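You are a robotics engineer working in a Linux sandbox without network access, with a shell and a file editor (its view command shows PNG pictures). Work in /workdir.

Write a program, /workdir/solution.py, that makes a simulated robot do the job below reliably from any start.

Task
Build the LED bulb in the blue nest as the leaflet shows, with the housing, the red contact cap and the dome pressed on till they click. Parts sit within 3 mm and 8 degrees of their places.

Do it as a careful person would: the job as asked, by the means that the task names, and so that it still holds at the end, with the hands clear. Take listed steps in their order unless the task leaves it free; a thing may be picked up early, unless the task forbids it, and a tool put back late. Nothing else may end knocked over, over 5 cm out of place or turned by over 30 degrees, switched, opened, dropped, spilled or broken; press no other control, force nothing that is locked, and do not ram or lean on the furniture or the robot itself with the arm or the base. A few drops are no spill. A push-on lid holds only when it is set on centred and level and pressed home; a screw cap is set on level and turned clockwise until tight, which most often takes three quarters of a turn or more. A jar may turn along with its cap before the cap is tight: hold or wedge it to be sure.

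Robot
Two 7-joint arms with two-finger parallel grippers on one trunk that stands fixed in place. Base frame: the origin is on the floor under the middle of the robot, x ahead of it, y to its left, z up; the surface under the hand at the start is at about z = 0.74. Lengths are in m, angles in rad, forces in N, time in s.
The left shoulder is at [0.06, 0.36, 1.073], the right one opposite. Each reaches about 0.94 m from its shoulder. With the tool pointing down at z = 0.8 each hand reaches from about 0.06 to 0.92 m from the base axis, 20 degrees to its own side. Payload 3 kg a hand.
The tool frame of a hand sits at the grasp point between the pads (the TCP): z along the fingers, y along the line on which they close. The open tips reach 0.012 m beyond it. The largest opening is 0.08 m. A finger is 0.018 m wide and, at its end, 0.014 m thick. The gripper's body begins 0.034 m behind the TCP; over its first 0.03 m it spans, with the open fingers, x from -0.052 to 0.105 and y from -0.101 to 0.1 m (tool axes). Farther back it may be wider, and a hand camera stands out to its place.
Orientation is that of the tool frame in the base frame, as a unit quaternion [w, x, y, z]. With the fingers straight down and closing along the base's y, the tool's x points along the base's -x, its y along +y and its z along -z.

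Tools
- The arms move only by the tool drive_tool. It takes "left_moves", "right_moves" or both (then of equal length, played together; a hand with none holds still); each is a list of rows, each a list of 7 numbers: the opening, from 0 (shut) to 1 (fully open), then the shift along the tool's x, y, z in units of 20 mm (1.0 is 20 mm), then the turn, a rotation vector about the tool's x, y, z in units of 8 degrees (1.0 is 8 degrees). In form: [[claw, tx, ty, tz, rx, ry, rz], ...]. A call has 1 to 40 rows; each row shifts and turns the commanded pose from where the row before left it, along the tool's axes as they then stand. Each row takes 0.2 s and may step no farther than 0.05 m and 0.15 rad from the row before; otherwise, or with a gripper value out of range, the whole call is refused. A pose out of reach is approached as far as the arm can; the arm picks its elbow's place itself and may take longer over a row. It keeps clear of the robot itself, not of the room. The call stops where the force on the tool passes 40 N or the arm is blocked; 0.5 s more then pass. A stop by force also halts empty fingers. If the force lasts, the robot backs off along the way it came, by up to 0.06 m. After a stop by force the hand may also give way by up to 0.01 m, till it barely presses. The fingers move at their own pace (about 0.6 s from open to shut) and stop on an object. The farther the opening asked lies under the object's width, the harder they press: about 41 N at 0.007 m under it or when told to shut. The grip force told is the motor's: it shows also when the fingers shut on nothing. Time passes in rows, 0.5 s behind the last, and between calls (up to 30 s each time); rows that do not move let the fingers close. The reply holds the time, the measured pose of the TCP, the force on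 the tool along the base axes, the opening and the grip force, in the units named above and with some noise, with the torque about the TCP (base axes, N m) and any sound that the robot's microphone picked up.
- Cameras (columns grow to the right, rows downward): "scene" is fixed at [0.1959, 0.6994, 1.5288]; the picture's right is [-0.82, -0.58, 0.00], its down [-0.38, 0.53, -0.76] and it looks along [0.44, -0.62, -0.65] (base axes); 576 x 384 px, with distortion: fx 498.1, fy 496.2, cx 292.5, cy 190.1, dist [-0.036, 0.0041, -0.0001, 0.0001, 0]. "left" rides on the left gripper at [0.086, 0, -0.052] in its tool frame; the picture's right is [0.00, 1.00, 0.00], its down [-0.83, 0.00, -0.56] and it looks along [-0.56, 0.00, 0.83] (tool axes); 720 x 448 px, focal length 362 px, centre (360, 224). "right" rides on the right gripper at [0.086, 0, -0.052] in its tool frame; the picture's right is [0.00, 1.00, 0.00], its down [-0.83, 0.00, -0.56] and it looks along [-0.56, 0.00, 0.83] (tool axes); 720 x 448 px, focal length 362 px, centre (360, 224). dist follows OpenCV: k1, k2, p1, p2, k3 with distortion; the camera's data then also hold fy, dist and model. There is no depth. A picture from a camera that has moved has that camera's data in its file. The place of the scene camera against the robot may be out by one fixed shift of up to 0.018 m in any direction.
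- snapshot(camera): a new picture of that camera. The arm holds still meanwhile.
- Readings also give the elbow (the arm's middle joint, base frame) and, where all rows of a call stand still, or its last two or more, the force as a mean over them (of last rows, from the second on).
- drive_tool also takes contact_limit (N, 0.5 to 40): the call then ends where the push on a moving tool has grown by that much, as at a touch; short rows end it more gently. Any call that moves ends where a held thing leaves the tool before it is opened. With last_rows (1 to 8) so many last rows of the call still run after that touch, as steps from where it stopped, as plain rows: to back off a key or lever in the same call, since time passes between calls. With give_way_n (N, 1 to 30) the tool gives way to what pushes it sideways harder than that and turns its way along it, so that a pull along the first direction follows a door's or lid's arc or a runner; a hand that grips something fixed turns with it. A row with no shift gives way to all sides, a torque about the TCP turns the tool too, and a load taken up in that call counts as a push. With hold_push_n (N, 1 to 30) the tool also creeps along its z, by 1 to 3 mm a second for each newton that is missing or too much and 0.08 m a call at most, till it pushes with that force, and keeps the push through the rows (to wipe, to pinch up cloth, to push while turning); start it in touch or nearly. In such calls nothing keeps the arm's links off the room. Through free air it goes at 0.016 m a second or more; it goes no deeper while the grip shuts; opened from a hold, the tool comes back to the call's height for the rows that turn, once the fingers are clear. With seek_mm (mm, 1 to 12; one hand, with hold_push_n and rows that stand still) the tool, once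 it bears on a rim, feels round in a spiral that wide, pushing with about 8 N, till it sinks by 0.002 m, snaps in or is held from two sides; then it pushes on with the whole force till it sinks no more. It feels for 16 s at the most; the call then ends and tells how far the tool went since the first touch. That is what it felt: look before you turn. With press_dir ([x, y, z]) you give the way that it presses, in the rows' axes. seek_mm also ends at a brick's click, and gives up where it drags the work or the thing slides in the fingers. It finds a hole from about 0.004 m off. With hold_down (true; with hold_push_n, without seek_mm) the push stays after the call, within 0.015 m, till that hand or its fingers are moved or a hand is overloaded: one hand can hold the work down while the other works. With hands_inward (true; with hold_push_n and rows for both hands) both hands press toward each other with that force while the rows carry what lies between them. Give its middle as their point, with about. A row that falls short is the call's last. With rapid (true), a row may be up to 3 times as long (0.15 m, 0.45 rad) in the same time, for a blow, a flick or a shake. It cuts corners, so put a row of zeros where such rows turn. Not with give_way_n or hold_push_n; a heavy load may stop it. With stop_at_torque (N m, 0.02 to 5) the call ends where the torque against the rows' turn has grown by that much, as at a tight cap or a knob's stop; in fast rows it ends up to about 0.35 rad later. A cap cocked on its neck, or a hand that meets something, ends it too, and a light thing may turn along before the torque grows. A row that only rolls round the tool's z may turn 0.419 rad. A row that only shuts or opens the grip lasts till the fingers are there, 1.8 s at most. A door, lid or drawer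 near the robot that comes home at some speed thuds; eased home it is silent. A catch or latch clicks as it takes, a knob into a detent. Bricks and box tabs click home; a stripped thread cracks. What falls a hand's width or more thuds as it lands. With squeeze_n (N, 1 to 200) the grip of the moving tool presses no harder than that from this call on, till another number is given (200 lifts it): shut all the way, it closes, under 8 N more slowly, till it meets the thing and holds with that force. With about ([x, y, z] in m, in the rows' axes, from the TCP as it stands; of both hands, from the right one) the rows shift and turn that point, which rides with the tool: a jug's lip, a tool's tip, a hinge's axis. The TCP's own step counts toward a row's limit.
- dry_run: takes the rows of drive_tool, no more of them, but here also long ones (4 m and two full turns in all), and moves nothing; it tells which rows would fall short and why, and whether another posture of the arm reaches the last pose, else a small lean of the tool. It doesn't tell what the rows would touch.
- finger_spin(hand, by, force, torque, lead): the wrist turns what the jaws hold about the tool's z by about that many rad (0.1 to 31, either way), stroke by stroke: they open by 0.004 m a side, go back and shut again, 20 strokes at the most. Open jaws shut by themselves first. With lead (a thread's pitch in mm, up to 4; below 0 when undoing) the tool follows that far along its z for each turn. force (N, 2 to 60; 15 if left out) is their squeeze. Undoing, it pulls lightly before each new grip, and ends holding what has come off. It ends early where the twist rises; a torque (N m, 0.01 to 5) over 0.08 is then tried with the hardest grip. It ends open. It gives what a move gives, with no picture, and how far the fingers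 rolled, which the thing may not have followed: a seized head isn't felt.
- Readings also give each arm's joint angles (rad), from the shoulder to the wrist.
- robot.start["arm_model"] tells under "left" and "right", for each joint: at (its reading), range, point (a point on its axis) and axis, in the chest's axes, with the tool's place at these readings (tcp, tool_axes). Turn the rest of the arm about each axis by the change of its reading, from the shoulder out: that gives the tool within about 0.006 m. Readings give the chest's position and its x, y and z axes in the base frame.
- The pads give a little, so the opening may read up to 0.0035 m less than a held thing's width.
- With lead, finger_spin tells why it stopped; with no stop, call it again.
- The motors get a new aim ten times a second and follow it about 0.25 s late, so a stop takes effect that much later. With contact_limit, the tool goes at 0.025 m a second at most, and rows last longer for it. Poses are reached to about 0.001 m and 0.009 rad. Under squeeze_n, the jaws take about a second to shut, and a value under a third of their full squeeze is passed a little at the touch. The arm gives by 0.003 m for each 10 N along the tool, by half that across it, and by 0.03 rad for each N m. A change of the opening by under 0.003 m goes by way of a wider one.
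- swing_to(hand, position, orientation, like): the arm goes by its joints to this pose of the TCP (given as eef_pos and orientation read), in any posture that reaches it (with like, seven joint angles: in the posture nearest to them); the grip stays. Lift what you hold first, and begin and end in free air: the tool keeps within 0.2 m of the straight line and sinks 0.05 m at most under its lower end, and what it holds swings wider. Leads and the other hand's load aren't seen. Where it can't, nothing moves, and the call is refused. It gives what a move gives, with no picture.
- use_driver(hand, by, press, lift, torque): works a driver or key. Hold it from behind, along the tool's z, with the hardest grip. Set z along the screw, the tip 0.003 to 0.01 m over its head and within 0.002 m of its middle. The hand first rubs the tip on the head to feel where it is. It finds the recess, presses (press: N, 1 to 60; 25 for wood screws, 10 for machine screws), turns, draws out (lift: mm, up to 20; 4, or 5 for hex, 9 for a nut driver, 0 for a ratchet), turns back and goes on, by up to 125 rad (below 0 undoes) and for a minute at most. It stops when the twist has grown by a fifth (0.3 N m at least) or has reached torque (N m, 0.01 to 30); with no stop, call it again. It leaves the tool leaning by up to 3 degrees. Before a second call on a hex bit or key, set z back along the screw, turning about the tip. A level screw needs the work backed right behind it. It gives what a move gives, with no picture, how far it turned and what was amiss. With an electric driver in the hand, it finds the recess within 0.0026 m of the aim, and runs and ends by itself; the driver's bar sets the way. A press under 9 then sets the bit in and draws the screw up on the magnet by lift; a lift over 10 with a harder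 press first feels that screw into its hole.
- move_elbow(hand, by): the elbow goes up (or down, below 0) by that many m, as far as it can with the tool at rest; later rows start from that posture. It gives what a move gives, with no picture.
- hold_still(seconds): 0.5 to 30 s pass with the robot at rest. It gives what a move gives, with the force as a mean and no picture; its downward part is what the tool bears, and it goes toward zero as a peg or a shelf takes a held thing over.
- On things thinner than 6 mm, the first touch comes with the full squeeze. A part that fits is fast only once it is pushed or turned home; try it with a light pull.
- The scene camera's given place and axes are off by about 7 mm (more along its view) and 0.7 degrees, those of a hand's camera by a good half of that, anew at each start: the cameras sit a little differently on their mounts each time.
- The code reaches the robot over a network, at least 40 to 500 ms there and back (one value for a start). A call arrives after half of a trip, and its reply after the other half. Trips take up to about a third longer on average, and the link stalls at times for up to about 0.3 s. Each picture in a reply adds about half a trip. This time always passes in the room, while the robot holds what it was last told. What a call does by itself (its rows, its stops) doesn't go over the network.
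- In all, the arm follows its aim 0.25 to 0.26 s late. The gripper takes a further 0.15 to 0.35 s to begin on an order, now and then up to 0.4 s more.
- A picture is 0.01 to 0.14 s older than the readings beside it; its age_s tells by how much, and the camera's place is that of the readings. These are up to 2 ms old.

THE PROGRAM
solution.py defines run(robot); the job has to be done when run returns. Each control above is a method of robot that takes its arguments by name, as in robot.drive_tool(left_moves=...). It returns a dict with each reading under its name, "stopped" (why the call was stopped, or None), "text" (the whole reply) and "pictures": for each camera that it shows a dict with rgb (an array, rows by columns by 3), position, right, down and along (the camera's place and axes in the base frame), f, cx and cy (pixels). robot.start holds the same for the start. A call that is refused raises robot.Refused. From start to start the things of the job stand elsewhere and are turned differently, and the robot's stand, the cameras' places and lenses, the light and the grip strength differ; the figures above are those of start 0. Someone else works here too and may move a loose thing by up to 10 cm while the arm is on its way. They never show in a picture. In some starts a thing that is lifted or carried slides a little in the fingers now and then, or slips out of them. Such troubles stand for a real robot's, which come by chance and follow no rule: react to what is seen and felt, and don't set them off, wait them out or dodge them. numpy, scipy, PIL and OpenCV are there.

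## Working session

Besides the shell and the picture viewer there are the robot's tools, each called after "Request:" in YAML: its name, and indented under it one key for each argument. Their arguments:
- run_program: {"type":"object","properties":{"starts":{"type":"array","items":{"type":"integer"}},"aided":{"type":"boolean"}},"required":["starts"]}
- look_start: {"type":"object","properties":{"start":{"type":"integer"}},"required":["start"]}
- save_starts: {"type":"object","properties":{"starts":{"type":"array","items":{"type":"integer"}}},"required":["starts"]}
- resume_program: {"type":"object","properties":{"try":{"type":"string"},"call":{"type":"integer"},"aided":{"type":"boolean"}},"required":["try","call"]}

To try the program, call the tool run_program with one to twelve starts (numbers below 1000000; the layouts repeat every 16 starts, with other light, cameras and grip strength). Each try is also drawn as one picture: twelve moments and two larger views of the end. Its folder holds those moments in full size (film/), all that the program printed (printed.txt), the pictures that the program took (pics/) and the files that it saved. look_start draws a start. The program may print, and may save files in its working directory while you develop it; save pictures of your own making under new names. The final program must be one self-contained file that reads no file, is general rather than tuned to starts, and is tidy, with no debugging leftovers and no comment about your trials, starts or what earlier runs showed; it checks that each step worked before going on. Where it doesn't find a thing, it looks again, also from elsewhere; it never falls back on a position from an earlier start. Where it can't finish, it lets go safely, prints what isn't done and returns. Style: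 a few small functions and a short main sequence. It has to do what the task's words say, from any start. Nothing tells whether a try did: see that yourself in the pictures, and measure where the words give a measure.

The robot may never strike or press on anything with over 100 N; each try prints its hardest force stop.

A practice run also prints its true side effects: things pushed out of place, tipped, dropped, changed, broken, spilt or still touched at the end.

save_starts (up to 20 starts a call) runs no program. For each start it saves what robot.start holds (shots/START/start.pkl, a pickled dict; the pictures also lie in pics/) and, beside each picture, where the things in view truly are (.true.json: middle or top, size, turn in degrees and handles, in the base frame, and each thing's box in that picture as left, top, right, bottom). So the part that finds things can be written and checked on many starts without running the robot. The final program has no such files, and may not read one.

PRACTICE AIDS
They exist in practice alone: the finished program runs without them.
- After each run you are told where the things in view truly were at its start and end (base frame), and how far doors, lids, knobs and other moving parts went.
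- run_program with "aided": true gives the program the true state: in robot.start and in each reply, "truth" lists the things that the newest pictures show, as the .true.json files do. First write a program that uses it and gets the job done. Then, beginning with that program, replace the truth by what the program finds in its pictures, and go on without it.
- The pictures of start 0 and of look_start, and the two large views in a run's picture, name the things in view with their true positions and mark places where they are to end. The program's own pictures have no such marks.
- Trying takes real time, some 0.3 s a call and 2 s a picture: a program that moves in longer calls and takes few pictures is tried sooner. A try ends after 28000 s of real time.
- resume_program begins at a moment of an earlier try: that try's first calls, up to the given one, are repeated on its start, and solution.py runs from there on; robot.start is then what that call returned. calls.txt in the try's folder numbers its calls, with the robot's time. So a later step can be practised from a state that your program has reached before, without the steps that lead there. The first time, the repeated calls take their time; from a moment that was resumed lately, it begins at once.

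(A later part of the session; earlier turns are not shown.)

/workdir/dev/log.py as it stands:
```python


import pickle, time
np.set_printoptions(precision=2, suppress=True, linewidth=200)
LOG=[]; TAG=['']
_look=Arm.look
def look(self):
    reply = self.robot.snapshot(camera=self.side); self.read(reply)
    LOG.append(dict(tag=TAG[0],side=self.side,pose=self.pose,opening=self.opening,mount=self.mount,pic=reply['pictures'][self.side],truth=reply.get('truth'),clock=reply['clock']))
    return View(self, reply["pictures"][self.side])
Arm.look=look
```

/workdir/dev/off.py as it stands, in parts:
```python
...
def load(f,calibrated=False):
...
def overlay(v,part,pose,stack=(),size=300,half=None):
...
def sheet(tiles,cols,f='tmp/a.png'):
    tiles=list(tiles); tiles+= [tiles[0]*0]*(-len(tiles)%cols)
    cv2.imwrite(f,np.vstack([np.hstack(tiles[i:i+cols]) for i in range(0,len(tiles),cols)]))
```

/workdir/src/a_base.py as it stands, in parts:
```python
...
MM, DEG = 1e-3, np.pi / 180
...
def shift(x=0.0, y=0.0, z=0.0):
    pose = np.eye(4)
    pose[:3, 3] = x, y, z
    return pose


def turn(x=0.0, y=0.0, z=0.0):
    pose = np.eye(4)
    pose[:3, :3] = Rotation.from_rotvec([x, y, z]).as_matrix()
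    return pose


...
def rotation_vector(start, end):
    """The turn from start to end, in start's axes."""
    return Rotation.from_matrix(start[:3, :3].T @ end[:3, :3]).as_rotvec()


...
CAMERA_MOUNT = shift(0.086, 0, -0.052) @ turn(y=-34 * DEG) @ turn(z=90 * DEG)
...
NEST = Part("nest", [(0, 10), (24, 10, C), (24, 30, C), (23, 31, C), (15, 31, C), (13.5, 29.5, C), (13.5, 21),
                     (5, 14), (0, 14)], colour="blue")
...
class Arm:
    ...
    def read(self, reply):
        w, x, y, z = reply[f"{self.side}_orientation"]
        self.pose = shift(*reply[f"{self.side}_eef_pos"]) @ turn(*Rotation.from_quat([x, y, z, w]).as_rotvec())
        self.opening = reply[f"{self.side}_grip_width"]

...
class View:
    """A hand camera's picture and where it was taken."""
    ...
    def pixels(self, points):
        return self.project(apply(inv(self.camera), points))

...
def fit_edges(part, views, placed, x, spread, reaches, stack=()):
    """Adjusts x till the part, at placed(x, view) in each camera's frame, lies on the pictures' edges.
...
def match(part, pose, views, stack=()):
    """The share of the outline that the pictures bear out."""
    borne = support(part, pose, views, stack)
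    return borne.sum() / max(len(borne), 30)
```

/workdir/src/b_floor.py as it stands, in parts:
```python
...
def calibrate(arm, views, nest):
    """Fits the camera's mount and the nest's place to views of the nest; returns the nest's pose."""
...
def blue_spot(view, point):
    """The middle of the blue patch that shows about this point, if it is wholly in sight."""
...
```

Request:
run_program:
  starts: [0,1,3,5,8,9,10,12,14,15,4,7]
  aided: true

```text
start 0: the program crashed; ended at 3 s after 3 calls; force stops 0; side effects: none; picture: runs/009_start0/film.png
truly, at the start (base frame, m): screw shell middle [0.716, 0.197, 0.753], turned 103.0 degrees; driver middle [0.739, 0.478, 0.774], turned 54.0 degrees; heat sink middle [0.608, -0.116, 0.753], turned 177.0 degrees; diode board middle [0.661, -0.063, 0.759], turned -95.0 degrees; lamp housing middle [0.519, 0.163, 0.764], turned 130.0 degrees; contact cap middle [0.582, 0.075, 0.745], turned 51.0 degrees; opal dome middle [0.478, -0.244, 0.761], turned 114.0 degrees; drilled parts holder middle [0.64, 0.36, 0.749], turned -90.0 degrees; pegged parts holder middle [0.658, -0.093, 0.75], turned -95.0 degrees
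truly, at the end (base frame, m): screw shell middle [0.716, 0.197, 0.753], turned 103.0 degrees; driver middle [0.739, 0.478, 0.774], turned 54.0 degrees; heat sink middle [0.608, -0.116, 0.753], turned 177.0 degrees; diode board middle [0.661, -0.063, 0.759], turned -95.0 degrees; lamp housing middle [0.519, 0.163, 0.764], turned 130.0 degrees; contact cap middle [0.582, 0.075, 0.745], turned 51.0 degrees; opal dome middle [0.478, -0.244, 0.761], turned 114.0 degrees; drilled parts holder middle [0.64, 0.36, 0.749], turned -90.0 degrees; pegged parts holder middle [0.658, -0.093, 0.75], turned -95.0 degrees
Traceback (most recent call last):
  File "solution.py", line 499, in run
    try: collect(robot)
         ~~~~~~~^^^^^^^
  File "solution.py", line 508, in collect
    A.follow((viewing((x,y*A.sign,1.10),0,-20*DEG,0),.049)); views.append(A.look())
                                                                          ~~~~~~^^
  File "solution.py", line 494, in look
    reply = self.robot.snapshot(camera=self.side); self.read(reply)
                                                   ~~~~~~~~~^^^^^^^
  File "solution.py", line 209, in read
    w, x, y, z = reply[f"{self.side}_orientation"]
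                 ~~~~~^^^^^^^^^^^^^^^^^^^^^^^^^^^^
KeyError: 'right_orientation'

start 1: the program crashed; ended at 5 s after 3 calls; force stops 0; side effects: none; picture: runs/009_start1/film.png
truly, at the start (base frame, m): screw shell middle [0.537, -0.031, 0.752], turned 98.0 degrees; driver middle [0.6, -0.097, 0.774], turned -36.0 degrees; heat sink middle [0.462, 0.023, 0.748], turned 148.0 degrees; diode board middle [0.492, -0.174, 0.759], turned -93.0 degrees; lamp housing middle [0.452, 0.228, 0.764], turned 149.0 degrees; contact cap middle [0.693, -0.019, 0.745], turned 50.0 degrees; opal dome middle [0.634, -0.25, 0.761], turned 38.0 degrees; drilled parts holder middle [0.59, 0.21, 0.749], turned -90.0 degrees; pegged parts holder middle [0.49, -0.204, 0.75], turned -93.0 degrees; leaflet middle [0.837, 0.096, 0.873], turned -87.0 degrees
truly, at the end (base frame, m): screw shell middle [0.537, -0.031, 0.752], turned 98.0 degrees; driver middle [0.6, -0.097, 0.774], turned -36.0 degrees; heat sink middle [0.462, 0.023, 0.748], turned 148.0 degrees; diode board middle [0.492, -0.174, 0.759], turned -93.0 degrees; contact cap middle [0.693, -0.019, 0.745], turned 50.0 degrees; opal dome middle [0.634, -0.25, 0.761], turned 38.0 degrees; pegged parts holder middle [0.49, -0.204, 0.75], turned -93.0 degrees; drilled parts holder middle [0.59, 0.21, 0.749], turned -90.0 degrees
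Traceback (most recent call last):
  File "solution.py", line 499, in run
    try: collect(robot)
         ~~~~~~~^^^^^^^
  File "solution.py", line 508, in collect
    A.follow((viewing((x,y*A.sign,1.10),0,-20*DEG,0),.049)); views.append(A.look())
                                                                          ~~~~~~^^
  File "solution.py", line 494, in look
    reply = self.robot.snapshot(camera=self.side); self.read(reply)
                                                   ~~~~~~~~~^^^^^^^
  File "solution.py", line 209, in read
    w, x, y, z = reply[f"{self.side}_orientation"]
                 ~~~~~^^^^^^^^^^^^^^^^^^^^^^^^^^^^
KeyError: 'right_orientation'

start 3: the program crashed; ended at 4 s after 3 calls; force stops 0; side effects: none; picture: runs/009_start3/film.png
truly, at the start (base frame, m): screw shell middle [0.694, 0.032, 0.753], turned -114.0 degrees; driver middle [0.749, 0.056, 0.774], turned 104.0 degrees; heat sink middle [0.619, -0.014, 0.754], turned 61.0 degrees; diode board middle [0.61, -0.214, 0.759], turned -81.0 degrees; lamp housing middle [0.763, -0.068, 0.764], turned -37.0 degrees; contact cap middle [0.686, -0.231, 0.745], turned -2.0 degrees; opal dome middle [0.675, -0.371, 0.765], turned 56.0 degrees; pegged parts holder middle [0.615, -0.244, 0.75], turned -81.0 degrees; drilled parts holder middle [0.64, 0.26, 0.749], turned -90.0 degrees; leaflet middle [0.925, 0.04, 0.873], turned -92.0 degrees
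truly, at the end (base frame, m): screw shell middle [0.694, 0.032, 0.753], turned -114.0 degrees; driver middle [0.749, 0.056, 0.774], turned 104.0 degrees; heat sink middle [0.619, -0.014, 0.754], turned 61.0 degrees; diode board middle [0.61, -0.214, 0.759], turned -81.0 degrees; lamp housing middle [0.763, -0.068, 0.764], turned -37.0 degrees; contact cap middle [0.686, -0.231, 0.745], turned -2.0 degrees; opal dome middle [0.675, -0.371, 0.765], turned 56.0 degrees; pegged parts holder middle [0.615, -0.244, 0.75], turned -81.0 degrees; drilled parts holder middle [0.64, 0.26, 0.749], turned -90.0 degrees
Traceback (most recent call last):
  File "solution.py", line 499, in run
    try: collect(robot)
         ~~~~~~~^^^^^^^
  File "solution.py", line 508, in collect
    A.follow((viewing((x,y*A.sign,1.10),0,-20*DEG,0),.049)); views.append(A.look())
                                                                          ~~~~~~^^
  File "solution.py", line 494, in look
    reply = self.robot.snapshot(camera=self.side); self.read(reply)
                                                   ~~~~~~~~~^^^^^^^
  File "solution.py", line 209, in read
    w, x, y, z = reply[f"{self.side}_orientation"]
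                 ~~~~~^^^^^^^^^^^^^^^^^^^^^^^^^^^^
KeyError: 'right_orientation'

start 5: the program crashed; ended at 3 s after 3 calls; force stops 0; side effects: none; picture: runs/009_start5/film.png
truly, at the start (base frame, m): screw shell middle [0.579, 0.239, 0.753], turned 71.0 degrees; driver middle [0.748, 0.07, 0.774], turned -178.0 degrees; heat sink middle [0.742, 0.012, 0.748], turned 152.0 degrees; diode board middle [0.557, -0.106, 0.759], turned -79.0 degrees; lamp housing middle [0.487, 0.447, 0.764], turned -84.0 degrees; contact cap middle [0.596, 0.048, 0.749], turned -66.0 degrees; opal dome middle [0.729, -0.201, 0.761], turned 81.0 degrees; pegged parts holder middle [0.563, -0.135, 0.75], turned -79.0 degrees; drilled parts holder middle [0.64, 0.31, 0.749], turned -90.0 degrees
truly, at the end (base frame, m): screw shell middle [0.579, 0.239, 0.753], turned 71.0 degrees; driver middle [0.748, 0.07, 0.774], turned -178.0 degrees; heat sink middle [0.742, 0.012, 0.748], turned 152.0 degrees; diode board middle [0.557, -0.106, 0.759], turned -79.0 degrees; lamp housing middle [0.487, 0.447, 0.764], turned -84.0 degrees; contact cap middle [0.596, 0.048, 0.749], turned -66.0 degrees; opal dome middle [0.729, -0.201, 0.761], turned 81.0 degrees; drilled parts holder middle [0.64, 0.31, 0.749], turned -90.0 degrees; pegged parts holder middle [0.563, -0.135, 0.75], turned -79.0 degrees
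Traceback (most recent call last):
  File "solution.py", line 499, in run
    try: collect(robot)
         ~~~~~~~^^^^^^^
  File "solution.py", line 508, in collect
    A.follow((viewing((x,y*A.sign,1.10),0,-20*DEG,0),.049)); views.append(A.look())
                                                                          ~~~~~~^^
  File "solution.py", line 494, in look
    reply = self.robot.snapshot(camera=self.side); self.read(reply)
                                                   ~~~~~~~~~^^^^^^^
  File "solution.py", line 209, in read
    w, x, y, z = reply[f"{self.side}_orientation"]
                 ~~~~~^^^^^^^^^^^^^^^^^^^^^^^^^^^^
KeyError: 'right_orientation'

start 8: the program crashed; ended at 3 s after 3 calls; force stops 0; side effects: none; picture: runs/009_start8/film.png
truly, at the start (base frame, m): screw shell middle [0.566, -0.072, 0.753], turned -59.0 degrees; driver middle [0.658, 0.029, 0.774], turned -126.0 degrees; heat sink middle [0.626, -0.481, 0.748], turned 99.0 degrees; diode board middle [0.637, -0.236, 0.759], turned -88.0 degrees; lamp housing middle [0.552, 0.202, 0.764], turned 108.0 degrees; contact cap middle [0.714, 0.029, 0.745], turned 105.0 degrees; opal dome middle [0.516, -0.212, 0.761], turned 10.0 degrees; pegged parts holder middle [0.638, -0.266, 0.75], turned -88.0 degrees
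truly, at the end (base frame, m): screw shell middle [0.566, -0.072, 0.753], turned -59.0 degrees; driver middle [0.658, 0.029, 0.774], turned -126.0 degrees; heat sink middle [0.626, -0.481, 0.748], turned 99.0 degrees; diode board middle [0.637, -0.236, 0.759], turned -88.0 degrees; lamp housing middle [0.552, 0.202, 0.764], turned 108.0 degrees; contact cap middle [0.714, 0.029, 0.745], turned 105.0 degrees; opal dome middle [0.516, -0.212, 0.761], turned 10.0 degrees; pegged parts holder middle [0.638, -0.266, 0.75], turned -88.0 degrees; drilled parts holder middle [0.64, 0.16, 0.749], turned -90.0 degrees
Traceback (most recent call last):
  File "solution.py", line 499, in run
    try: collect(robot)
         ~~~~~~~^^^^^^^
  File "solution.py", line 508, in collect
    A.follow((viewing((x,y*A.sign,1.10),0,-20*DEG,0),.049)); views.append(A.look())
                                                                          ~~~~~~^^
  File "solution.py", line 494, in look
    reply = self.robot.snapshot(camera=self.side); self.read(reply)
                                                   ~~~~~~~~~^^^^^^^
  File "solution.py", line 209, in read
    w, x, y, z = reply[f"{self.side}_orientation"]
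                 ~~~~~^^^^^^^^^^^^^^^^^^^^^^^^^^^^
KeyError: 'right_orientation'

start 9: the program crashed; ended at 3 s after 3 calls; force stops 0; side effects: none; picture: runs/009_start9/film.png
truly, at the start (base frame, m): screw shell middle [0.644, 0.295, 0.753], turned -2.0 degrees; driver middle [0.492, 0.032, 0.774], turned -7.0 degrees; heat sink middle [0.46, -0.15, 0.748], turned 113.0 degrees; diode board middle [0.614, -0.229, 0.759], turned -83.0 degrees; lamp housing middle [0.74, 0.193, 0.764], turned 28.0 degrees; contact cap middle [0.517, -0.022, 0.745], turned -125.0 degrees; opal dome middle [0.52, -0.363, 0.761], turned 114.0 degrees; pegged parts holder middle [0.618, -0.259, 0.75], turned -83.0 degrees; drilled parts holder middle [0.59, 0.16, 0.749], turned -90.0 degrees; leaflet middle [0.83, -0.125, 0.873], turned -104.0 degrees
truly, at the end (base frame, m): screw shell middle [0.644, 0.295, 0.753], turned -2.0 degrees; driver middle [0.492, 0.032, 0.774], turned -7.0 degrees; heat sink middle [0.46, -0.15, 0.748], turned 113.0 degrees; diode board middle [0.614, -0.229, 0.759], turned -83.0 degrees; lamp housing middle [0.74, 0.193, 0.764], turned 28.0 degrees; contact cap middle [0.517, -0.022, 0.745], turned -125.0 degrees; opal dome middle [0.52, -0.363, 0.761], turned 114.0 degrees; pegged parts holder middle [0.618, -0.259, 0.75], turned -83.0 degrees; drilled parts holder middle [0.59, 0.16, 0.749], turned -90.0 degrees; leaflet middle [0.83, -0.125, 0.873], turned -104.0 degrees
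Traceback (most recent call last):
  File "solution.py", line 499, in run
    try: collect(robot)
         ~~~~~~~^^^^^^^
  File "solution.py", line 508, in collect
    A.follow((viewing((x,y*A.sign,1.10),0,-20*DEG,0),.049)); views.append(A.look())
                                                                          ~~~~~~^^
  File "solution.py", line 494, in look
    reply = self.robot.snapshot(camera=self.side); self.read(reply)
                                                   ~~~~~~~~~^^^^^^^
  File "solution.py", line 209, in read
    w, x, y, z = reply[f"{self.side}_orientation"]
                 ~~~~~^^^^^^^^^^^^^^^^^^^^^^^^^^^^
KeyError: 'right_orientation'

start 10: the program crashed; ended at 4 s after 3 calls; force stops 0; side effects: none; picture: runs/009_start10/film.png
truly, at the start (base frame, m): screw shell middle [0.77, 0.161, 0.753], turned -46.0 degrees; driver middle [0.777, 0.113, 0.774], turned 56.0 degrees; heat sink middle [0.616, -0.109, 0.755], turned -142.0 degrees; diode board middle [0.594, -0.288, 0.759], turned -76.0 degrees; lamp housing middle [0.519, 0.122, 0.764], turned -10.0 degrees; contact cap middle [0.734, -0.282, 0.745], turned 27.0 degrees; opal dome middle [0.475, -0.377, 0.761], turned 82.0 degrees; pegged parts holder middle [0.601, -0.317, 0.75], turned -76.0 degrees; drilled parts holder middle [0.577, 0.124, 0.749], turned -69.0 degrees
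truly, at the end (base frame, m): screw shell middle [0.77, 0.161, 0.753], turned -46.0 degrees; driver middle [0.777, 0.113, 0.774], turned 56.0 degrees; heat sink middle [0.616, -0.109, 0.755], turned -142.0 degrees; diode board middle [0.594, -0.288, 0.759], turned -76.0 degrees; lamp housing middle [0.519, 0.122, 0.764], turned -10.0 degrees; contact cap middle [0.734, -0.282, 0.745], turned 27.0 degrees; opal dome middle [0.475, -0.377, 0.761], turned 82.0 degrees; pegged parts holder middle [0.601, -0.317, 0.75], turned -76.0 degrees; drilled parts holder middle [0.577, 0.124, 0.749], turned -69.0 degrees
Traceback (most recent call last):
  File "solution.py", line 499, in run
    try: collect(robot)
         ~~~~~~~^^^^^^^
  File "solution.py", line 508, in collect
    A.follow((viewing((x,y*A.sign,1.10),0,-20*DEG,0),.049)); views.append(A.look())
                                                                          ~~~~~~^^
  File "solution.py", line 494, in look
    reply = self.robot.snapshot(camera=self.side); self.read(reply)
                                                   ~~~~~~~~~^^^^^^^
  File "solution.py", line 209, in read
    w, x, y, z = reply[f"{self.side}_orientation"]
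                 ~~~~~^^^^^^^^^^^^^^^^^^^^^^^^^^^^
KeyError: 'right_orientation'

start 12: the program crashed; ended at 5 s after 3 calls; force stops 0; side effects: none; picture: runs/009_start12/film.png
truly, at the start (base frame, m): screw shell middle [0.661, -0.116, 0.753], turned -13.0 degrees; driver middle [0.626, -0.068, 0.774], turned -53.0 degrees; heat sink middle [0.847, -0.023, 0.748], turned 66.0 degrees; diode board middle [0.802, -0.293, 0.759], turned -72.0 degrees; lamp housing middle [0.597, 0.23, 0.764], turned -158.0 degrees; contact cap middle [0.745, -0.004, 0.755], turned -62.0 degrees; opal dome middle [0.631, -0.179, 0.761], turned 92.0 degrees; drilled parts holder middle [0.74, 0.16, 0.749], turned -90.0 degrees
truly, at the end (base frame, m): screw shell middle [0.661, -0.116, 0.753], turned -13.0 degrees; driver middle [0.626, -0.068, 0.774], turned -53.0 degrees; heat sink middle [0.847, -0.023, 0.748], turned 66.0 degrees; diode board middle [0.802, -0.293, 0.759], turned -72.0 degrees; lamp housing middle [0.597, 0.23, 0.764], turned -158.0 degrees; contact cap middle [0.745, -0.004, 0.755], turned -62.0 degrees; opal dome middle [0.631, -0.179, 0.761], turned 92.0 degrees; pegged parts holder middle [0.811, -0.321, 0.75], turned -72.0 degrees
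Traceback (most recent call last):
  File "solution.py", line 499, in run
    try: collect(robot)
         ~~~~~~~^^^^^^^
  File "solution.py", line 508, in collect
    A.follow((viewing((x,y*A.sign,1.10),0,-20*DEG,0),.049)); views.append(A.look())
                                                                          ~~~~~~^^
  File "solution.py", line 494, in look
    reply = self.robot.snapshot(camera=self.side); self.read(reply)
                                                   ~~~~~~~~~^^^^^^^
  File "solution.py", line 209, in read
    w, x, y, z = reply[f"{self.side}_orientation"]
                 ~~~~~^^^^^^^^^^^^^^^^^^^^^^^^^^^^
KeyError: 'right_orientation'

start 14: the program crashed; ended at 4 s after 3 calls; force stops 0; side effects: none; picture: runs/009_start14/film.png
truly, at the start (base frame, m): screw shell middle [0.697, 0.209, 0.753], turned 24.0 degrees; driver middle [0.656, 0.105, 0.774], turned -43.0 degrees; heat sink middle [0.686, -0.069, 0.748], turned 6.0 degrees; diode board middle [0.506, -0.265, 0.759], turned -82.0 degrees; lamp housing middle [0.494, 0.18, 0.764], turned -121.0 degrees; contact cap middle [0.628, -0.408, 0.745], turned -105.0 degrees; opal dome middle [0.473, -0.168, 0.767], turned 34.0 degrees; pegged parts holder middle [0.51, -0.295, 0.75], turned -82.0 degrees; drilled parts holder middle [0.59, 0.11, 0.749], turned -90.0 degrees; leaflet middle [0.888, -0.05, 0.873], turned -89.0 degrees
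truly, at the end (base frame, m): screw shell middle [0.697, 0.209, 0.753], turned 24.0 degrees; driver middle [0.656, 0.105, 0.774], turned -43.0 degrees; heat sink middle [0.686, -0.069, 0.748], turned 6.0 degrees; diode board middle [0.506, -0.265, 0.759], turned -82.0 degrees; lamp housing middle [0.494, 0.18, 0.764], turned -121.0 degrees; contact cap middle [0.628, -0.408, 0.745], turned -105.0 degrees; opal dome middle [0.473, -0.168, 0.767], turned 34.0 degrees; pegged parts holder middle [0.51, -0.295, 0.75], turned -82.0 degrees; drilled parts holder middle [0.59, 0.11, 0.749], turned -90.0 degrees
Traceback (most recent call last):
  File "solution.py", line 499, in run
    try: collect(robot)
         ~~~~~~~^^^^^^^
  File "solution.py", line 508, in collect
    A.follow((viewing((x,y*A.sign,1.10),0,-20*DEG,0),.049)); views.append(A.look())
                                                                          ~~~~~~^^
  File "solution.py", line 494, in look
    reply = self.robot.snapshot(camera=self.side); self.read(reply)
                                                   ~~~~~~~~~^^^^^^^
  File "solution.py", line 209, in read
    w, x, y, z = reply[f"{self.side}_orientation"]
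                 ~~~~~^^^^^^^^^^^^^^^^^^^^^^^^^^^^
KeyError: 'right_orientation'

start 15: the program crashed; ended at 3 s after 3 calls; force stops 0; side effects: none; picture: runs/009_start15/film.png
truly, at the start (base frame, m): screw shell middle [0.82, 0.289, 0.753], turned 42.0 degrees; driver middle [0.609, 0.054, 0.774], turned 163.0 degrees; heat sink middle [0.596, -0.056, 0.748], turned -46.0 degrees; diode board middle [0.772, -0.202, 0.759], turned -73.0 degrees; lamp housing middle [0.835, 0.363, 0.764], turned -46.0 degrees; contact cap middle [0.741, -0.049, 0.745], turned 13.0 degrees; opal dome middle [0.822, -0.381, 0.765], turned 83.0 degrees; pegged parts holder middle [0.781, -0.231, 0.75], turned -73.0 degrees; drilled parts holder middle [0.74, 0.26, 0.749], turned -90.0 degrees
truly, at the end (base frame, m): screw shell middle [0.82, 0.289, 0.753], turned 42.0 degrees; driver middle [0.609, 0.054, 0.774], turned 163.0 degrees; heat sink middle [0.596, -0.056, 0.748], turned -46.0 degrees; diode board middle [0.772, -0.202, 0.759], turned -73.0 degrees; lamp housing middle [0.835, 0.363, 0.764], turned -46.0 degrees; contact cap middle [0.741, -0.049, 0.745], turned 13.0 degrees; opal dome middle [0.822, -0.381, 0.765], turned 83.0 degrees; pegged parts holder middle [0.781, -0.231, 0.75], turned -73.0 degrees; drilled parts holder middle [0.74, 0.26, 0.749], turned -90.0 degrees
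Traceback (most recent call last):
  File "solution.py", line 499, in run
    try: collect(robot)
         ~~~~~~~^^^^^^^
  File "solution.py", line 508, in collect
    A.follow((viewing((x,y*A.sign,1.10),0,-20*DEG,0),.049)); views.append(A.look())
                                                                          ~~~~~~^^
  File "solution.py", line 494, in look
    reply = self.robot.snapshot(camera=self.side); self.read(reply)
                                                   ~~~~~~~~~^^^^^^^
  File "solution.py", line 209, in read
    w, x, y, z = reply[f"{self.side}_orientation"]
                 ~~~~~^^^^^^^^^^^^^^^^^^^^^^^^^^^^
KeyError: 'right_orientation'

start 4: the program crashed; ended at 4 s after 3 calls; force stops 0; side effects: none; picture: runs/009_start4/film.png
truly, at the start (base frame, m): screw shell middle [0.586, 0.237, 0.753], turned -90.0 degrees; driver middle [0.624, 0.349, 0.774], turned -110.0 degrees; heat sink middle [0.615, -0.211, 0.748], turned -32.0 degrees; diode board middle [0.745, -0.137, 0.759], turned -90.0 degrees; lamp housing middle [0.855, 0.105, 0.764], turned -90.0 degrees; contact cap middle [0.668, 0.087, 0.745], turned -66.0 degrees; opal dome middle [0.768, -0.412, 0.761], turned 74.0 degrees; drilled parts holder middle [0.74, 0.26, 0.749], turned -90.0 degrees; pegged parts holder middle [0.745, -0.167, 0.75], turned -90.0 degrees
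truly, at the end (base frame, m): screw shell middle [0.586, 0.237, 0.753], turned -90.0 degrees; driver middle [0.624, 0.349, 0.774], turned -110.0 degrees; heat sink middle [0.615, -0.211, 0.748], turned -32.0 degrees; diode board middle [0.745, -0.137, 0.759], turned -90.0 degrees; lamp housing middle [0.855, 0.105, 0.764], turned -90.0 degrees; contact cap middle [0.668, 0.087, 0.745], turned -66.0 degrees; opal dome middle [0.768, -0.412, 0.761], turned 74.0 degrees; pegged parts holder middle [0.745, -0.167, 0.75], turned -90.0 degrees; drilled parts holder middle [0.74, 0.26, 0.749], turned -90.0 degrees
Traceback (most recent call last):
  File "solution.py", line 499, in run
    try: collect(robot)
         ~~~~~~~^^^^^^^
  File "solution.py", line 508, in collect
    A.follow((viewing((x,y*A.sign,1.10),0,-20*DEG,0),.049)); views.append(A.look())
                                                                          ~~~~~~^^
  File "solution.py", line 494, in look
    reply = self.robot.snapshot(camera=self.side); self.read(reply)
                                                   ~~~~~~~~~^^^^^^^
  File "solution.py", line 209, in read
    w, x, y, z = reply[f"{self.side}_orientation"]
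                 ~~~~~^^^^^^^^^^^^^^^^^^^^^^^^^^^^
KeyError: 'right_orientation'

start 7: the program crashed; ended at 6 s after 3 calls; force stops 0; side effects: none; picture: runs/009_start7/film.png
truly, at the start (base frame, m): screw shell middle [0.569, 0.186, 0.753], turned 19.0 degrees; driver middle [0.763, 0.068, 0.774], turned 112.0 degrees; heat sink middle [0.65, -0.476, 0.748], turned 177.0 degrees; diode board middle [0.618, -0.255, 0.759], turned -88.0 degrees; lamp housing middle [0.778, -0.092, 0.764], turned 22.0 degrees; contact cap middle [0.618, -0.102, 0.745], turned -107.0 degrees; opal dome middle [0.752, -0.314, 0.761], turned 135.0 degrees; drilled parts holder middle [0.69, 0.16, 0.749], turned -90.0 degrees; pegged parts holder middle [0.619, -0.285, 0.75], turned -88.0 degrees
truly, at the end (base frame, m): screw shell middle [0.569, 0.186, 0.753], turned 19.0 degrees; driver middle [0.763, 0.068, 0.774], turned 112.0 degrees; heat sink middle [0.65, -0.476, 0.748], turned 177.0 degrees; diode board middle [0.618, -0.255, 0.759], turned -88.0 degrees; lamp housing middle [0.778, -0.092, 0.764], turned 22.0 degrees; contact cap middle [0.618, -0.102, 0.745], turned -107.0 degrees; opal dome middle [0.752, -0.314, 0.761], turned 135.0 degrees; pegged parts holder middle [0.619, -0.285, 0.75], turned -88.0 degrees
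Traceback (most recent call last):
  File "solution.py", line 499, in run
    try: collect(robot)
         ~~~~~~~^^^^^^^
  File "solution.py", line 508, in collect
    A.follow((viewing((x,y*A.sign,1.10),0,-20*DEG,0),.049)); views.append(A.look())
                                                                          ~~~~~~^^
  File "solution.py", line 494, in look
    reply = self.robot.snapshot(camera=self.side); self.read(reply)
                                                   ~~~~~~~~~^^^^^^^
  File "solution.py", line 209, in read
    w, x, y, z = reply[f"{self.side}_orientation"]
                 ~~~~~^^^^^^^^^^^^^^^^^^^^^^^^^^^^
KeyError: 'right_orientation'
```

```bash
cd /workdir; ls runs/007_start2 runs/009_start0; cat runs/009_start0/calls.txt | cut -c1-300; cat runs/009_start0/pics/*.json | head -50; cd dev; cat > t2.py <<'E'
from off import *
import os; os.chdir('/workdir')
for f in ('runs/007_start2/close.pkl','runs/008_start0/close.pkl'):
  L=pickle.load(open(f,'rb'))
  for l in L[:8]:
    P=np.eye(4); P[:3,:3]=l[4]; P[:3,3]=l[3]; p=l[5]
    Cm=np.eye(4); Cm[:3,:3]=np.c_[p['right'],p['down'],p['along']]; Cm[:3,3]=p['position']
    M=inv(P)@Cm; print(l[0],l[2],M[:3,3]*1000,rotation_vector(CAMERA_MOUNT,M)/DEG, p.keys() if l is L[0] else '')
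print(p['position'],p['right'],p['along'])
E
python t2.py
```

```text
runs/007_start2:
calls.txt
close.pkl
film
film.png
pics
printed.txt
solution.py

runs/009_start0:
calls.txt
film
film.png
pics
printed.txt
solution.py
views.pkl
1 1.5 s drive_tool
2 2.9 s drive_tool
3 3.0 s snapshot
{"position": [0.3745, 0.2382, 1.045], "right": [-0.0, 1.0, -0.001], "down": [0.8276, 0.0006, 0.5613], "along": [0.5613, -0.0008, -0.8276], "f": 361.9, "cx": 360.0, "cy": 224.0, "age_s": 0.036}{"position": [0.5103, -0.256, 1.1347], "right": [-0.0002, 1.0, -0.0009], "down": [0.8272, 0.0007, 0.562], "along": [0.562, -0.0007, -0.8272], "f": 361.9, "cx": 360.0, "cy": 224.0, "age_s": 0.041}{"position": [0.1959, 0.6994, 1.5288], "right": [-0.8151, -0.5793, 0.0], "down": [-0.3764, 0.5296, -0.7602], "along": [0.4404, -0.6196, -0.6497], "f": 498.1, "cx": 292.5, "cy": 190.1, "fy": 496.2, "dist": [-0.036, 0.0041, -0.0001, 0.0001, 0], "model": "radial", "age_s": 0.033}{"position": [0.4585, -0.3609, 1.1018], "right": [-0.0027, 1.0, 0.0022], "down": [0.9692, 0.0021, 0.2461], "along": [0.2461, 0.0028, -0.9692], "f": 361.9, "cx": 360.0, "cy": 224.0, "age_s": 0.025}shell shut left [ 86.31   0.92 -52.52] [-0.22 -0.16 -0.09] dict_keys(['position', 'right', 'down', 'along', 'f', 'cx', 'cy', 'age_s', 'rgb'])
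shell held left [ 86.19   0.37 -52.42] [-0.08 -0.16 -0.07] 
shell held right [ 86.79  -0.31 -52.62] [-0.07 -0.08  0.12] 
shell set left [ 85.99   0.3  -52.44] [-0.14 -0.15 -0.07] 
shell set right [ 86.86  -0.37 -52.66] [-0.07 -0.09  0.12] 
housing shut left [ 86.1    0.63 -52.3 ] [-0.15 -0.13 -0.07] 
housing held left [ 86.22   0.82 -52.61] [-0.19 -0.21 -0.04] 
housing held right [ 86.98  -0.43 -52.63] [-0.07 -0.09  0.12] 
survey right [ 86.58   0.05 -52.94] [-0.19 -0.06 -0.  ] dict_keys(['position', 'right', 'down', 'along', 'f', 'cx', 'cy', 'age_s', 'rgb'])
survey right [ 86.26   0.25 -52.95] [-0.17 -0.06 -0.01] 
survey right [ 86.27  -0.5  -53.27] [-0.15 -0.1   0.01] 
survey right [ 86.24   0.14 -52.77] [-0.19 -0.11  0.02] 
survey left [ 86.67   0.32 -52.19] [-0.19  0.02 -0.01] 
survey left [ 86.96   0.82 -51.95] [-0.21  0.06  0.08] 
survey left [ 87.65  -0.22 -52.4 ] [-0.07 -0.21  0.07] 
survey left [ 86.34   0.08 -52.74] [-0.2  -0.12 -0.04] 
[0.42 0.1  1.06] [ 0.01  1.   -0.  ] [ 0.25 -0.   -0.97]
```

```bash
cd /workdir; cat runs/007_start2/solution.py; grep -n "snapshot" -A6 runs/005_start2/solution.py | head -40
```

```text
import numpy as np, cv2, pickle, time
from scipy.spatial.transform import Rotation as Rot
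DOWN = np.diag([-1., 1., -1.])
def rz(a): return Rot.from_rotvec([0,0,a]).as_matrix()
def ry(a): return Rot.from_rotvec([0,a,0]).as_matrix()
def rx(a): return Rot.from_rotvec([a,0,0]).as_matrix()
def qmat(q): return Rot.from_quat([q[1],q[2],q[3],q[0]]).as_matrix()
class Arm:
    def __init__(s, robot, side):
        s.robot, s.side = robot, side
        s.read(robot.start)
        s.claw = 1.0 if s.width > .078 else 0.0
    def read(s, r):
        s.r = r
        s.p = np.array(r[s.side+'_eef_pos']); s.R = qmat(r[s.side+'_orientation'])
        s.width = r[s.side+'_grip_width']; s.force=np.array(r[s.side+'_force'])
    def rows(s, p, R, step=0.04, turn=0.13):
        rv = Rot.from_matrix(s.R.T@R).as_rotvec()
        n = int(max(1, np.ceil(np.linalg.norm(p-s.p)/step), np.ceil(np.linalg.norm(rv)/turn)))
        rows=[]; Rc=s.R
        for i in range(n):
            rows.append([s.claw, *(Rc.T@(p-s.p)/n/0.02), *(rv/n/np.radians(8))])
            Rc = Rc@Rot.from_rotvec(rv/n).as_matrix()
        return [[float(x) for x in r] for r in rows]
    def drive(s, rows, **kw):
        for i in range(0,len(rows),40):
            r = s.robot.drive_tool(**{s.side+'_moves': rows[i:i+40]}, **kw)
            s.read(r)
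            if r['stopped']: break
        return r
    def go(s, p, R=None, step=0.04, **kw):
        R = s.R if R is None else R
        return s.drive(s.rows(np.array(p,float), R, step), **kw)
    def grip(s, claw, n=1, **kw):
        s.claw=claw
        return s.drive([[claw,0,0,0,0,0,0]]*n, **kw)
    def snap(s):
        return s.robot.snapshot(camera=s.side)['pictures'][s.side]
def run(robot):
    np.set_printoptions(precision=1,suppress=True)
    arms={'left':Arm(robot,'left'),'right':Arm(robot,'right')}
    N=np.array([0.590,0.0999]); log=[]
    def say(A,tag,ref):
        extra=[l for l in A.r['text'].split('\n') if not l.startswith(('left_','right_','chest','clock','left j','right j'))]
        print(tag,(A.p-ref)*1000,'F',A.force,'w',round(A.width*1000,1),A.r[A.side+'_finger_force'],A.r['stopped'],extra or '')
    def obs(side,name):
        A=arms[side]; s=1 if side=='left' else -1
        R=rz(-s*np.radians(55))@ry(-np.radians(35))@DOWN
        A.claw=1
        A.go(np.r_[N,0.81]-R@np.array([-0.56,0,0.83])*0.23-R@np.array([0.086,0,-0.052]),R)
    def snap(A,name): log.append((name,0,A.side,A.p.copy(),A.R.copy(),A.snap()))
    def park(A): A.go([A.p[0],A.p[1],0.95]); A.go([0.42,0.38 if A.side=='left' else -0.38,0.97],DOWN)
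    steps=[('shell','left',(688.1,235.5,740),30.5,26,765,750,8),
           ('housing','left',(392.8,193,740),40,53,783,766,30),
           ('driver','left',(472.4,380.4,740),60,18,825,770,8),
           ('sink','right',(703,-139,740),19.3,44,848,808,8),
           ('board','right',(590,-110,755),14.8,20,848,820,8),
           ('cap','right',(763,-245,740),13.5,18,848,828,30),
           ('dome','right',(481,-134,740),13.5,55,850,806,30)]
    last=None
    for name,side,b,h,w,z0,z1,F in steps:
        A=arms[side]; O=arms['right' if side=='left' else 'left']
        if side!=last: park(A); park(O); obs(O.side,name)
        last=side
        g=np.array(b)*1e-3+[0,0,h*1e-3]
        A.claw=min(1,(w+20)/80)
        A.go([g[0],g[1],0.91],DOWN); A.go(g+[0,0,0.02],DOWN); A.go(g+[0,0,0.008],DOWN,step=0.006); A.go(g,DOWN,step=0.003); say(A,name+' at',g)
        A.grip(0.0,1); say(A,'shut',g); off=A.p-g; snap(A,name+' shut')
        A.go([g[0],g[1],0.91],DOWN); say(A,'lifted',g)
        A.go([N[0],N[1],0.91],DOWN)
        ref=np.r_[N,h*1e-3]+off*[1,0,1]
        if name=='shell': z0=778
        A.go(ref+[0,0,z0*1e-3+0.008],DOWN); say(A,' hover',ref)
        for dz in (0.005,0.002,0):
            A.go(ref+[0,0,z0*1e-3+dz],DOWN,step=0.002); say(A,' hover',ref)
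        snap(A,name+' held'); snap(O,name+' held')
        while A.p[2]-ref[2]>z1*1e-3:
            r=A.drive([[0,0,0,0.05,0,0,0]]*40,contact_limit=6); say(A,' down',ref)
            if r['stopped']: break
        if F>10:
            for i in range(14):
                r=A.drive([[0,0,0,0.05,0,0,0],[0,0,0,0,0,0,0],[0,0,0,0,0,0,0]]); say(A,' press',ref)
                if r['stopped'] or abs(A.force[2])>F: break
        else:
            r=A.drive([[0,0,0,0,0,0,0]]*3,hold_push_n=8,seek_mm=3); say(A,' seek',ref)
        A.grip(min(1,(w+12)/80),1); say(A,' open',ref)
        A.go([N[0],N[1],0.90],DOWN); A.grip(1.0); snap(A,name+' set'); snap(O,name+' set')
    pickle.dump(log,open('close.pkl','wb'))
38:        return s.robot.snapshot(camera=s.side)['pictures'][s.side]
39-def run(robot):
40-    L=Arm(robot,'left'); Rr=Arm(robot,'right')
41-    T={t['name']:t for t in robot.start['truth']}
42-    T['nest']={'centre':[0.59,0.11,0.76],'foot_top_z':[0.74,0.775]}
43-    log=[]
44-    np.set_printoptions(precision=2,suppress=True)
```

```bash
cd /workdir; python - <<'E'
s=open('src/a_base.py').read()
s=s.replace('''        reply = self.robot.snapshot(camera=self.side)
        self.read(reply)
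        return View(self, reply["pictures"][self.side])
''','''        return View(self, self.robot.snapshot(camera=self.side)["pictures"][self.side])
''')
open('src/a_base.py','w').write(s)
s=open('dev/log.py').read()
s=s.replace("; self.read(reply)","").replace("clock=reply['clock']","clock=reply.get('clock')")
open('dev/log.py','w').write(s)
E
python - <<'E'
import pickle
s=pickle.load(open('/workdir/shots/1/start.pkl','rb')); print(s.keys()); print(s.get('truth',[None])[0])
import json,glob
print(open(glob.glob('/workdir/shots/1/pics/*scene.true.json')[0]).read()[:900])
E
cat src/a_base.py src/b_floor.py dev/log.py dev/collect.py > solution.py
```

```text
dict_keys(['stopped', 'text', 'clock', 'left_eef_pos', 'left_orientation', 'left_force', 'left_wrist_torque', 'left_grip_width', 'left_finger_force', 'left_joint angles', 'left_elbow', 'right_eef_pos', 'right_orientation', 'right_force', 'right_wrist_torque', 'right_grip_width', 'right_finger_force', 'right_joint angles', 'right_elbow', 'chest position', 'chest axes', 'pictures', 'arm_model'])
None
{"time_s": 0.0, "things": [{"name": "screw shell", "centre": [0.537, -0.031, 0.752], "size": [0.026, 0.026, 0.026], "yaw": 98.0, "tilt": 46, "foot_top_z": [0.732, 0.773], "box": [263, 253, 280, 268]}, {"name": "driver", "centre": [0.6, -0.097, 0.774], "size": [0.018, 0.018, 0.068], "yaw": -36.0, "tilt": 0, "foot_top_z": [0.74, 0.808], "box": [316, 235, 327, 267]}, {"name": "heat sink", "centre": [0.462, 0.023, 0.748], "size": [0.044, 0.044, 0.017], "yaw": 148.0, "tilt": 0, "foot_top_z": [0.74, 0.757], "box": [211, 261, 235, 281]}, {"name": "diode board", "centre": [0.492, -0.174, 0.759], "size": [0.042, 0.042, 0.009], "yaw": -93.0, "tilt": 0, "foot_top_z": [0.755, 0.764], "box": [306, 301, 332, 321]}, {"name": "lamp housing",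 "centre": [0.452, 0.228, 0.764], "size": [0.053, 0.053, 0.048], "yaw": 149.0, "tilt": 0, "foot_top_z": [0.74, 0.788], "box": [134, 206, 162, 235]}, {"name": "contac
```

Request:
run_program:
  starts: [1]
  aided: true

```text
start 1: the program ran to its end; ended at 73 s after 44 calls; force stops 0; side effects: none; picture: runs/010_start1/film.png
truly, at the start (base frame, m): screw shell middle [0.537, -0.031, 0.752], turned 98.0 degrees; driver middle [0.6, -0.097, 0.774], turned -36.0 degrees; heat sink middle [0.462, 0.023, 0.748], turned 148.0 degrees; diode board middle [0.492, -0.174, 0.759], turned -93.0 degrees; lamp housing middle [0.452, 0.228, 0.764], turned 149.0 degrees; contact cap middle [0.693, -0.019, 0.745], turned 50.0 degrees; opal dome middle [0.634, -0.25, 0.761], turned 38.0 degrees; drilled parts holder middle [0.59, 0.21, 0.749], turned -90.0 degrees; pegged parts holder middle [0.49, -0.204, 0.75], turned -93.0 degrees; leaflet middle [0.837, 0.096, 0.873], turned -87.0 degrees
truly, at the end (base frame, m): screw shell middle [0.537, -0.031, 0.752], turned 98.0 degrees; driver middle [0.6, -0.097, 0.774], turned -36.0 degrees; heat sink middle [0.462, 0.023, 0.748], turned 148.0 degrees; diode board middle [0.492, -0.174, 0.759], turned -93.0 degrees; lamp housing middle [0.452, 0.228, 0.764], turned 149.0 degrees; contact cap middle [0.693, -0.019, 0.745], turned 50.0 degrees; opal dome middle [0.634, -0.25, 0.761], turned 38.0 degrees; pegged parts holder middle [0.49, -0.204, 0.75], turned -93.0 degrees; drilled parts holder middle [0.59, 0.21, 0.749], turned -90.0 degrees
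nest 0.67297775 [592.  -4. 740.]
True True True left [589.8   -1.1  739.62] [  3.49  -1.32 -10.44] [ 0.16  0.36 -0.02] 0.7187851075337515
{'stopped': None, 'text': 'left hand would fall short: row 3, 4, 5, 6, 7 (row 3: the arm is stretched; short by 0.07 m and 0.105 rad; no clear posture reaches the last pose from here)'}
{'stopped': None, 'text': 'every row is in reach', 'every row is in reach': ''}
{'stopped': None, 'text': 'every row is in reach', 'every row is in reach': ''}
True True True right [590.19  -0.19 740.73] [  0.05  -1.33 -11.28] [-0.19  0.01  0.49] 0.8179248289010402
{'stopped': None, 'text': 'right hand would fall short: row 3, 4, 5 (row 3: the arm is stretched; short by 0.138 m and 0.14 rad; no clear posture reaches the last pose from here)'}
{'stopped': None, 'text': 'every row is in reach', 'every row is in reach': ''}
{'stopped': None, 'text': 'every row is in reach', 'every row is in reach': ''}
```

```bash
cd /workdir; cat > dev/t2.py <<'E'
from off import *
arms,V=load('runs/010_start1/views.pkl',True)
print([(v.tag,v.arm.side) for v in V])
tiles=[]
for side,A in arms.items():
    W=[v for v in V if v.tag in('nest','survey') and v.arm is A]
    A.mount=CAMERA_MOUNT
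    n=calibrate(A,W,shift(.592,-.004,.74)); print(n[:3,3]*1000,(inv(CAMERA_MOUNT)@A.mount)[:3,3]*1000,[round(match(NEST,n,[w]),2) for w in W],[blue_spot(w,n[:3,3]+[0,0,.02]) is not None for w in W])
    tiles+=[overlay(w,NEST,n) for w in W[-5:]]
sheet(tiles,5)
E
PYTHONPATH=dev python dev/t2.py
```

```text
Traceback (most recent call last):
  File "/workdir/dev/t2.py", line 1, in <module>
    from off import *
  File "/workdir/dev/off.py", line 4, in <module>
    exec(compile(src,'src','exec'),globals())
    ~~~~^^^^^^^^^^^^^^^^^^^^^^^^^^^^^^^^^^^^^
  File "src", line 9, in <module>
ModuleNotFoundError: No module named 'cv2'
```

View /workdir/tmp/a.png

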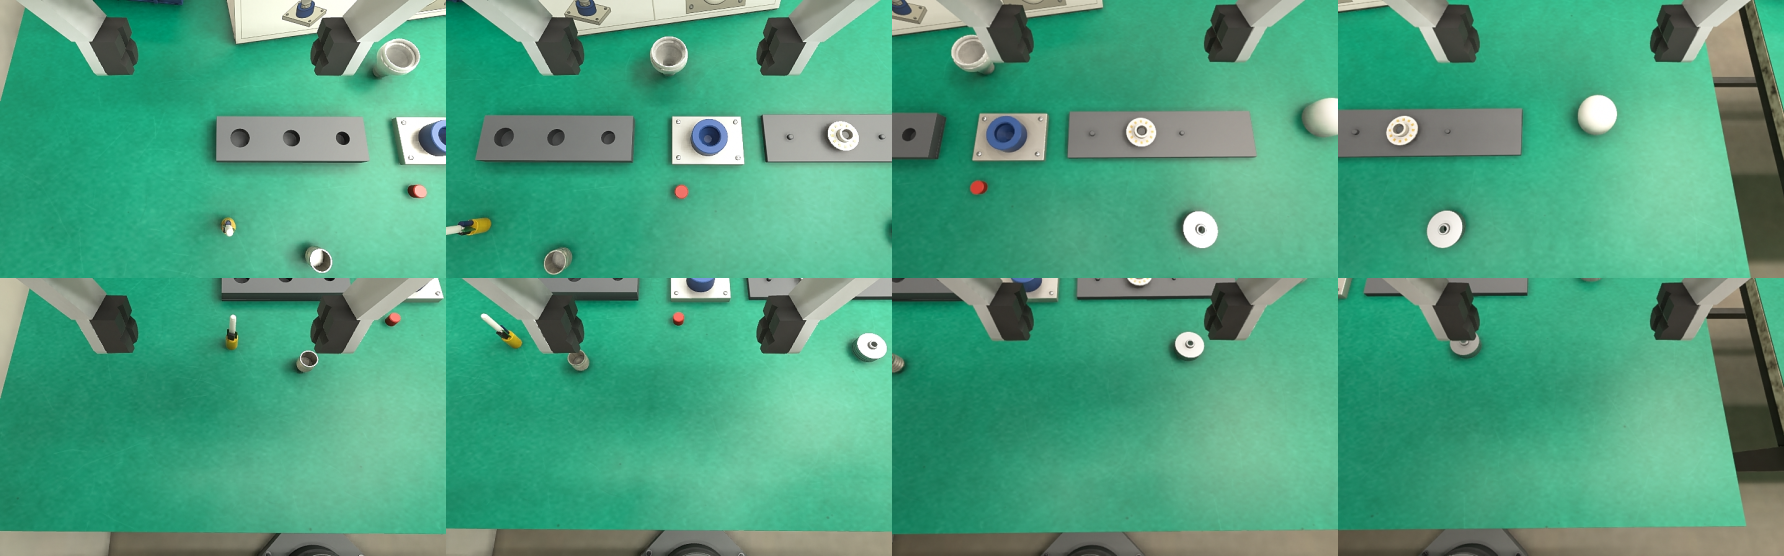

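```bash
cd /workdir; python dev/t2.py
```

```text
[('survey', 'right'), ('survey', 'right'), ('survey', 'right'), ('survey', 'right'), ('survey', 'left'), ('survey', 'left'), ('survey', 'left'), ('survey', 'left'), ('nest', 'left'), ('nest', 'left'), ('nest', 'left'), ('nest', 'right'), ('nest', 'right'), ('nest', 'right'), ('screw shell', 'right'), ('screw shell', 'right')]
[589.8   -1.1  739.62] [  3.49  -1.32 -10.44] [np.float64(0.31), np.float64(0.0), np.float64(0.74), np.float64(0.89), np.float64(0.84), np.float64(0.93), np.float64(0.39)] [False, False, False, True, True, True, False]
[590.19  -0.19 740.73] [  0.05  -1.33 -11.28] [np.float64(0.38), np.float64(0.0), np.float64(0.3), np.float64(0.82), np.float64(0.83), np.float64(0.84), np.float64(0.78)] [False, False, False, True, True, True, True]
```

View /workdir/tmp/a.png

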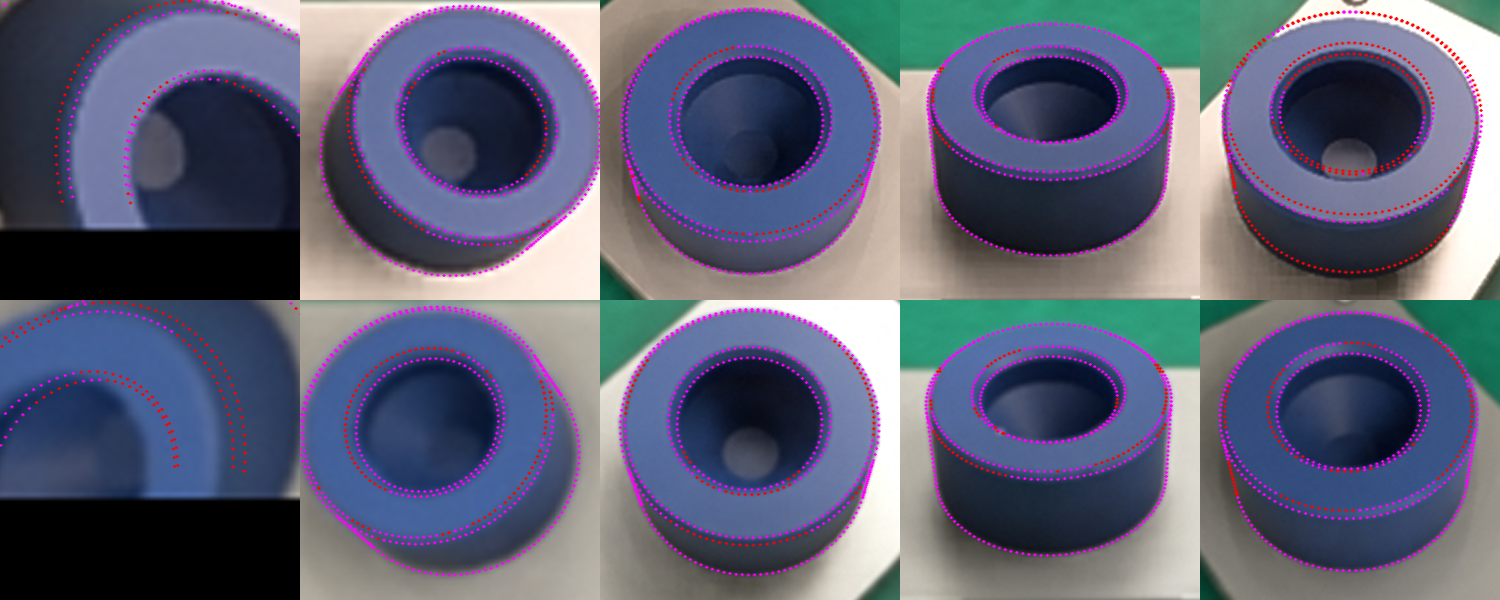

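```bash
cd /workdir; cat > dev/t2.py <<'E'
from off import *
arms,V=load('runs/010_start1/views.pkl',True)
tiles=[]
for side,A in arms.items():
    W=[v for v in V if v.tag in('nest','survey') and v.arm is A]
    nest=shift(.590,0,.74)
    for w in W[-3:]:
        u=w.pixels(nest[:3,3]+[[0,.019,.031],[0,-.019,.031],[-.024,0,.02],[-.02,.035,.01]]).astype(int); print([w.image[v,x].astype(int).tolist() for x,v in u])
    for free in (0,1):
        for w in W: w.focal=361.9
        def placed(x, view):
            view.focal=361.9*(1+x[9])
            return inv(view.tool @ A.mount @ shift(*x[:3]) @ turn(*x[3:6])) @ shift(*x[6:9]) @ nest
        x=fit_edges(NEST,W,placed,np.zeros(10),np.array([0.005] * 3 + [0.008] * 3 + [0.02, 0.02, 0.001,.02 if free else 1e-7]),np.array([3, 2.5, 2, 1.5, 1, 0.7, 0.5, 0.5]) * MM)
        m0=A.mount; A.mount=A.mount @ shift(*x[:3]) @ turn(*x[3:6]); n=shift(*x[6:9]) @ nest
        print(n[:3,3]*1000,(inv(CAMERA_MOUNT)@A.mount)[:3,3]*1000,rotation_vector(CAMERA_MOUNT,A.mount)/DEG,x[9],np.array([match(NEST,n,[w]) for w in W])); A.mount=m0
E
python dev/t2.py
```

```text
[[104, 102, 109], [73, 96, 147], [143, 129, 118], [214, 207, 202]]
[[212, 193, 179], [55, 68, 104], [21, 24, 33], [151, 139, 131]]
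[[53, 63, 87], [135, 138, 175], [64, 63, 65], [220, 199, 183]]
[588.61  -0.55 740.08] [  1.35   0.1  -10.09] [0.45 0.67 0.18] -1.3649938960151443e-12 [0.83 0.   0.81 0.87 0.24 0.36 0.85]
[588.54  -0.55 740.14] [ 0.64  0.21 -7.78] [0.49 0.87 0.16] -0.01141502837770252 [0.76 0.   0.76 0.85 0.23 0.36 0.77]
[[83, 105, 150], [120, 134, 174], [84, 85, 84], [181, 175, 163]]
[[81, 106, 157], [86, 109, 158], [26, 36, 51], [189, 184, 171]]
[[53, 79, 130], [55, 81, 132], [54, 57, 62], [126, 122, 111]]
[590.15  -0.3  741.16] [  0.17  -1.92 -11.57] [-0.45 -0.06 -0.  ] -1.229202255527517e-12 [0.83 0.   0.49 0.81 0.84 0.84 0.78]
[590.14  -0.29 741.12] [  0.57  -1.85 -10.26] [-0.42 -0.18  0.01] -0.006916766053207232 [0.82 0.   0.49 0.81 0.84 0.83 0.78]
```

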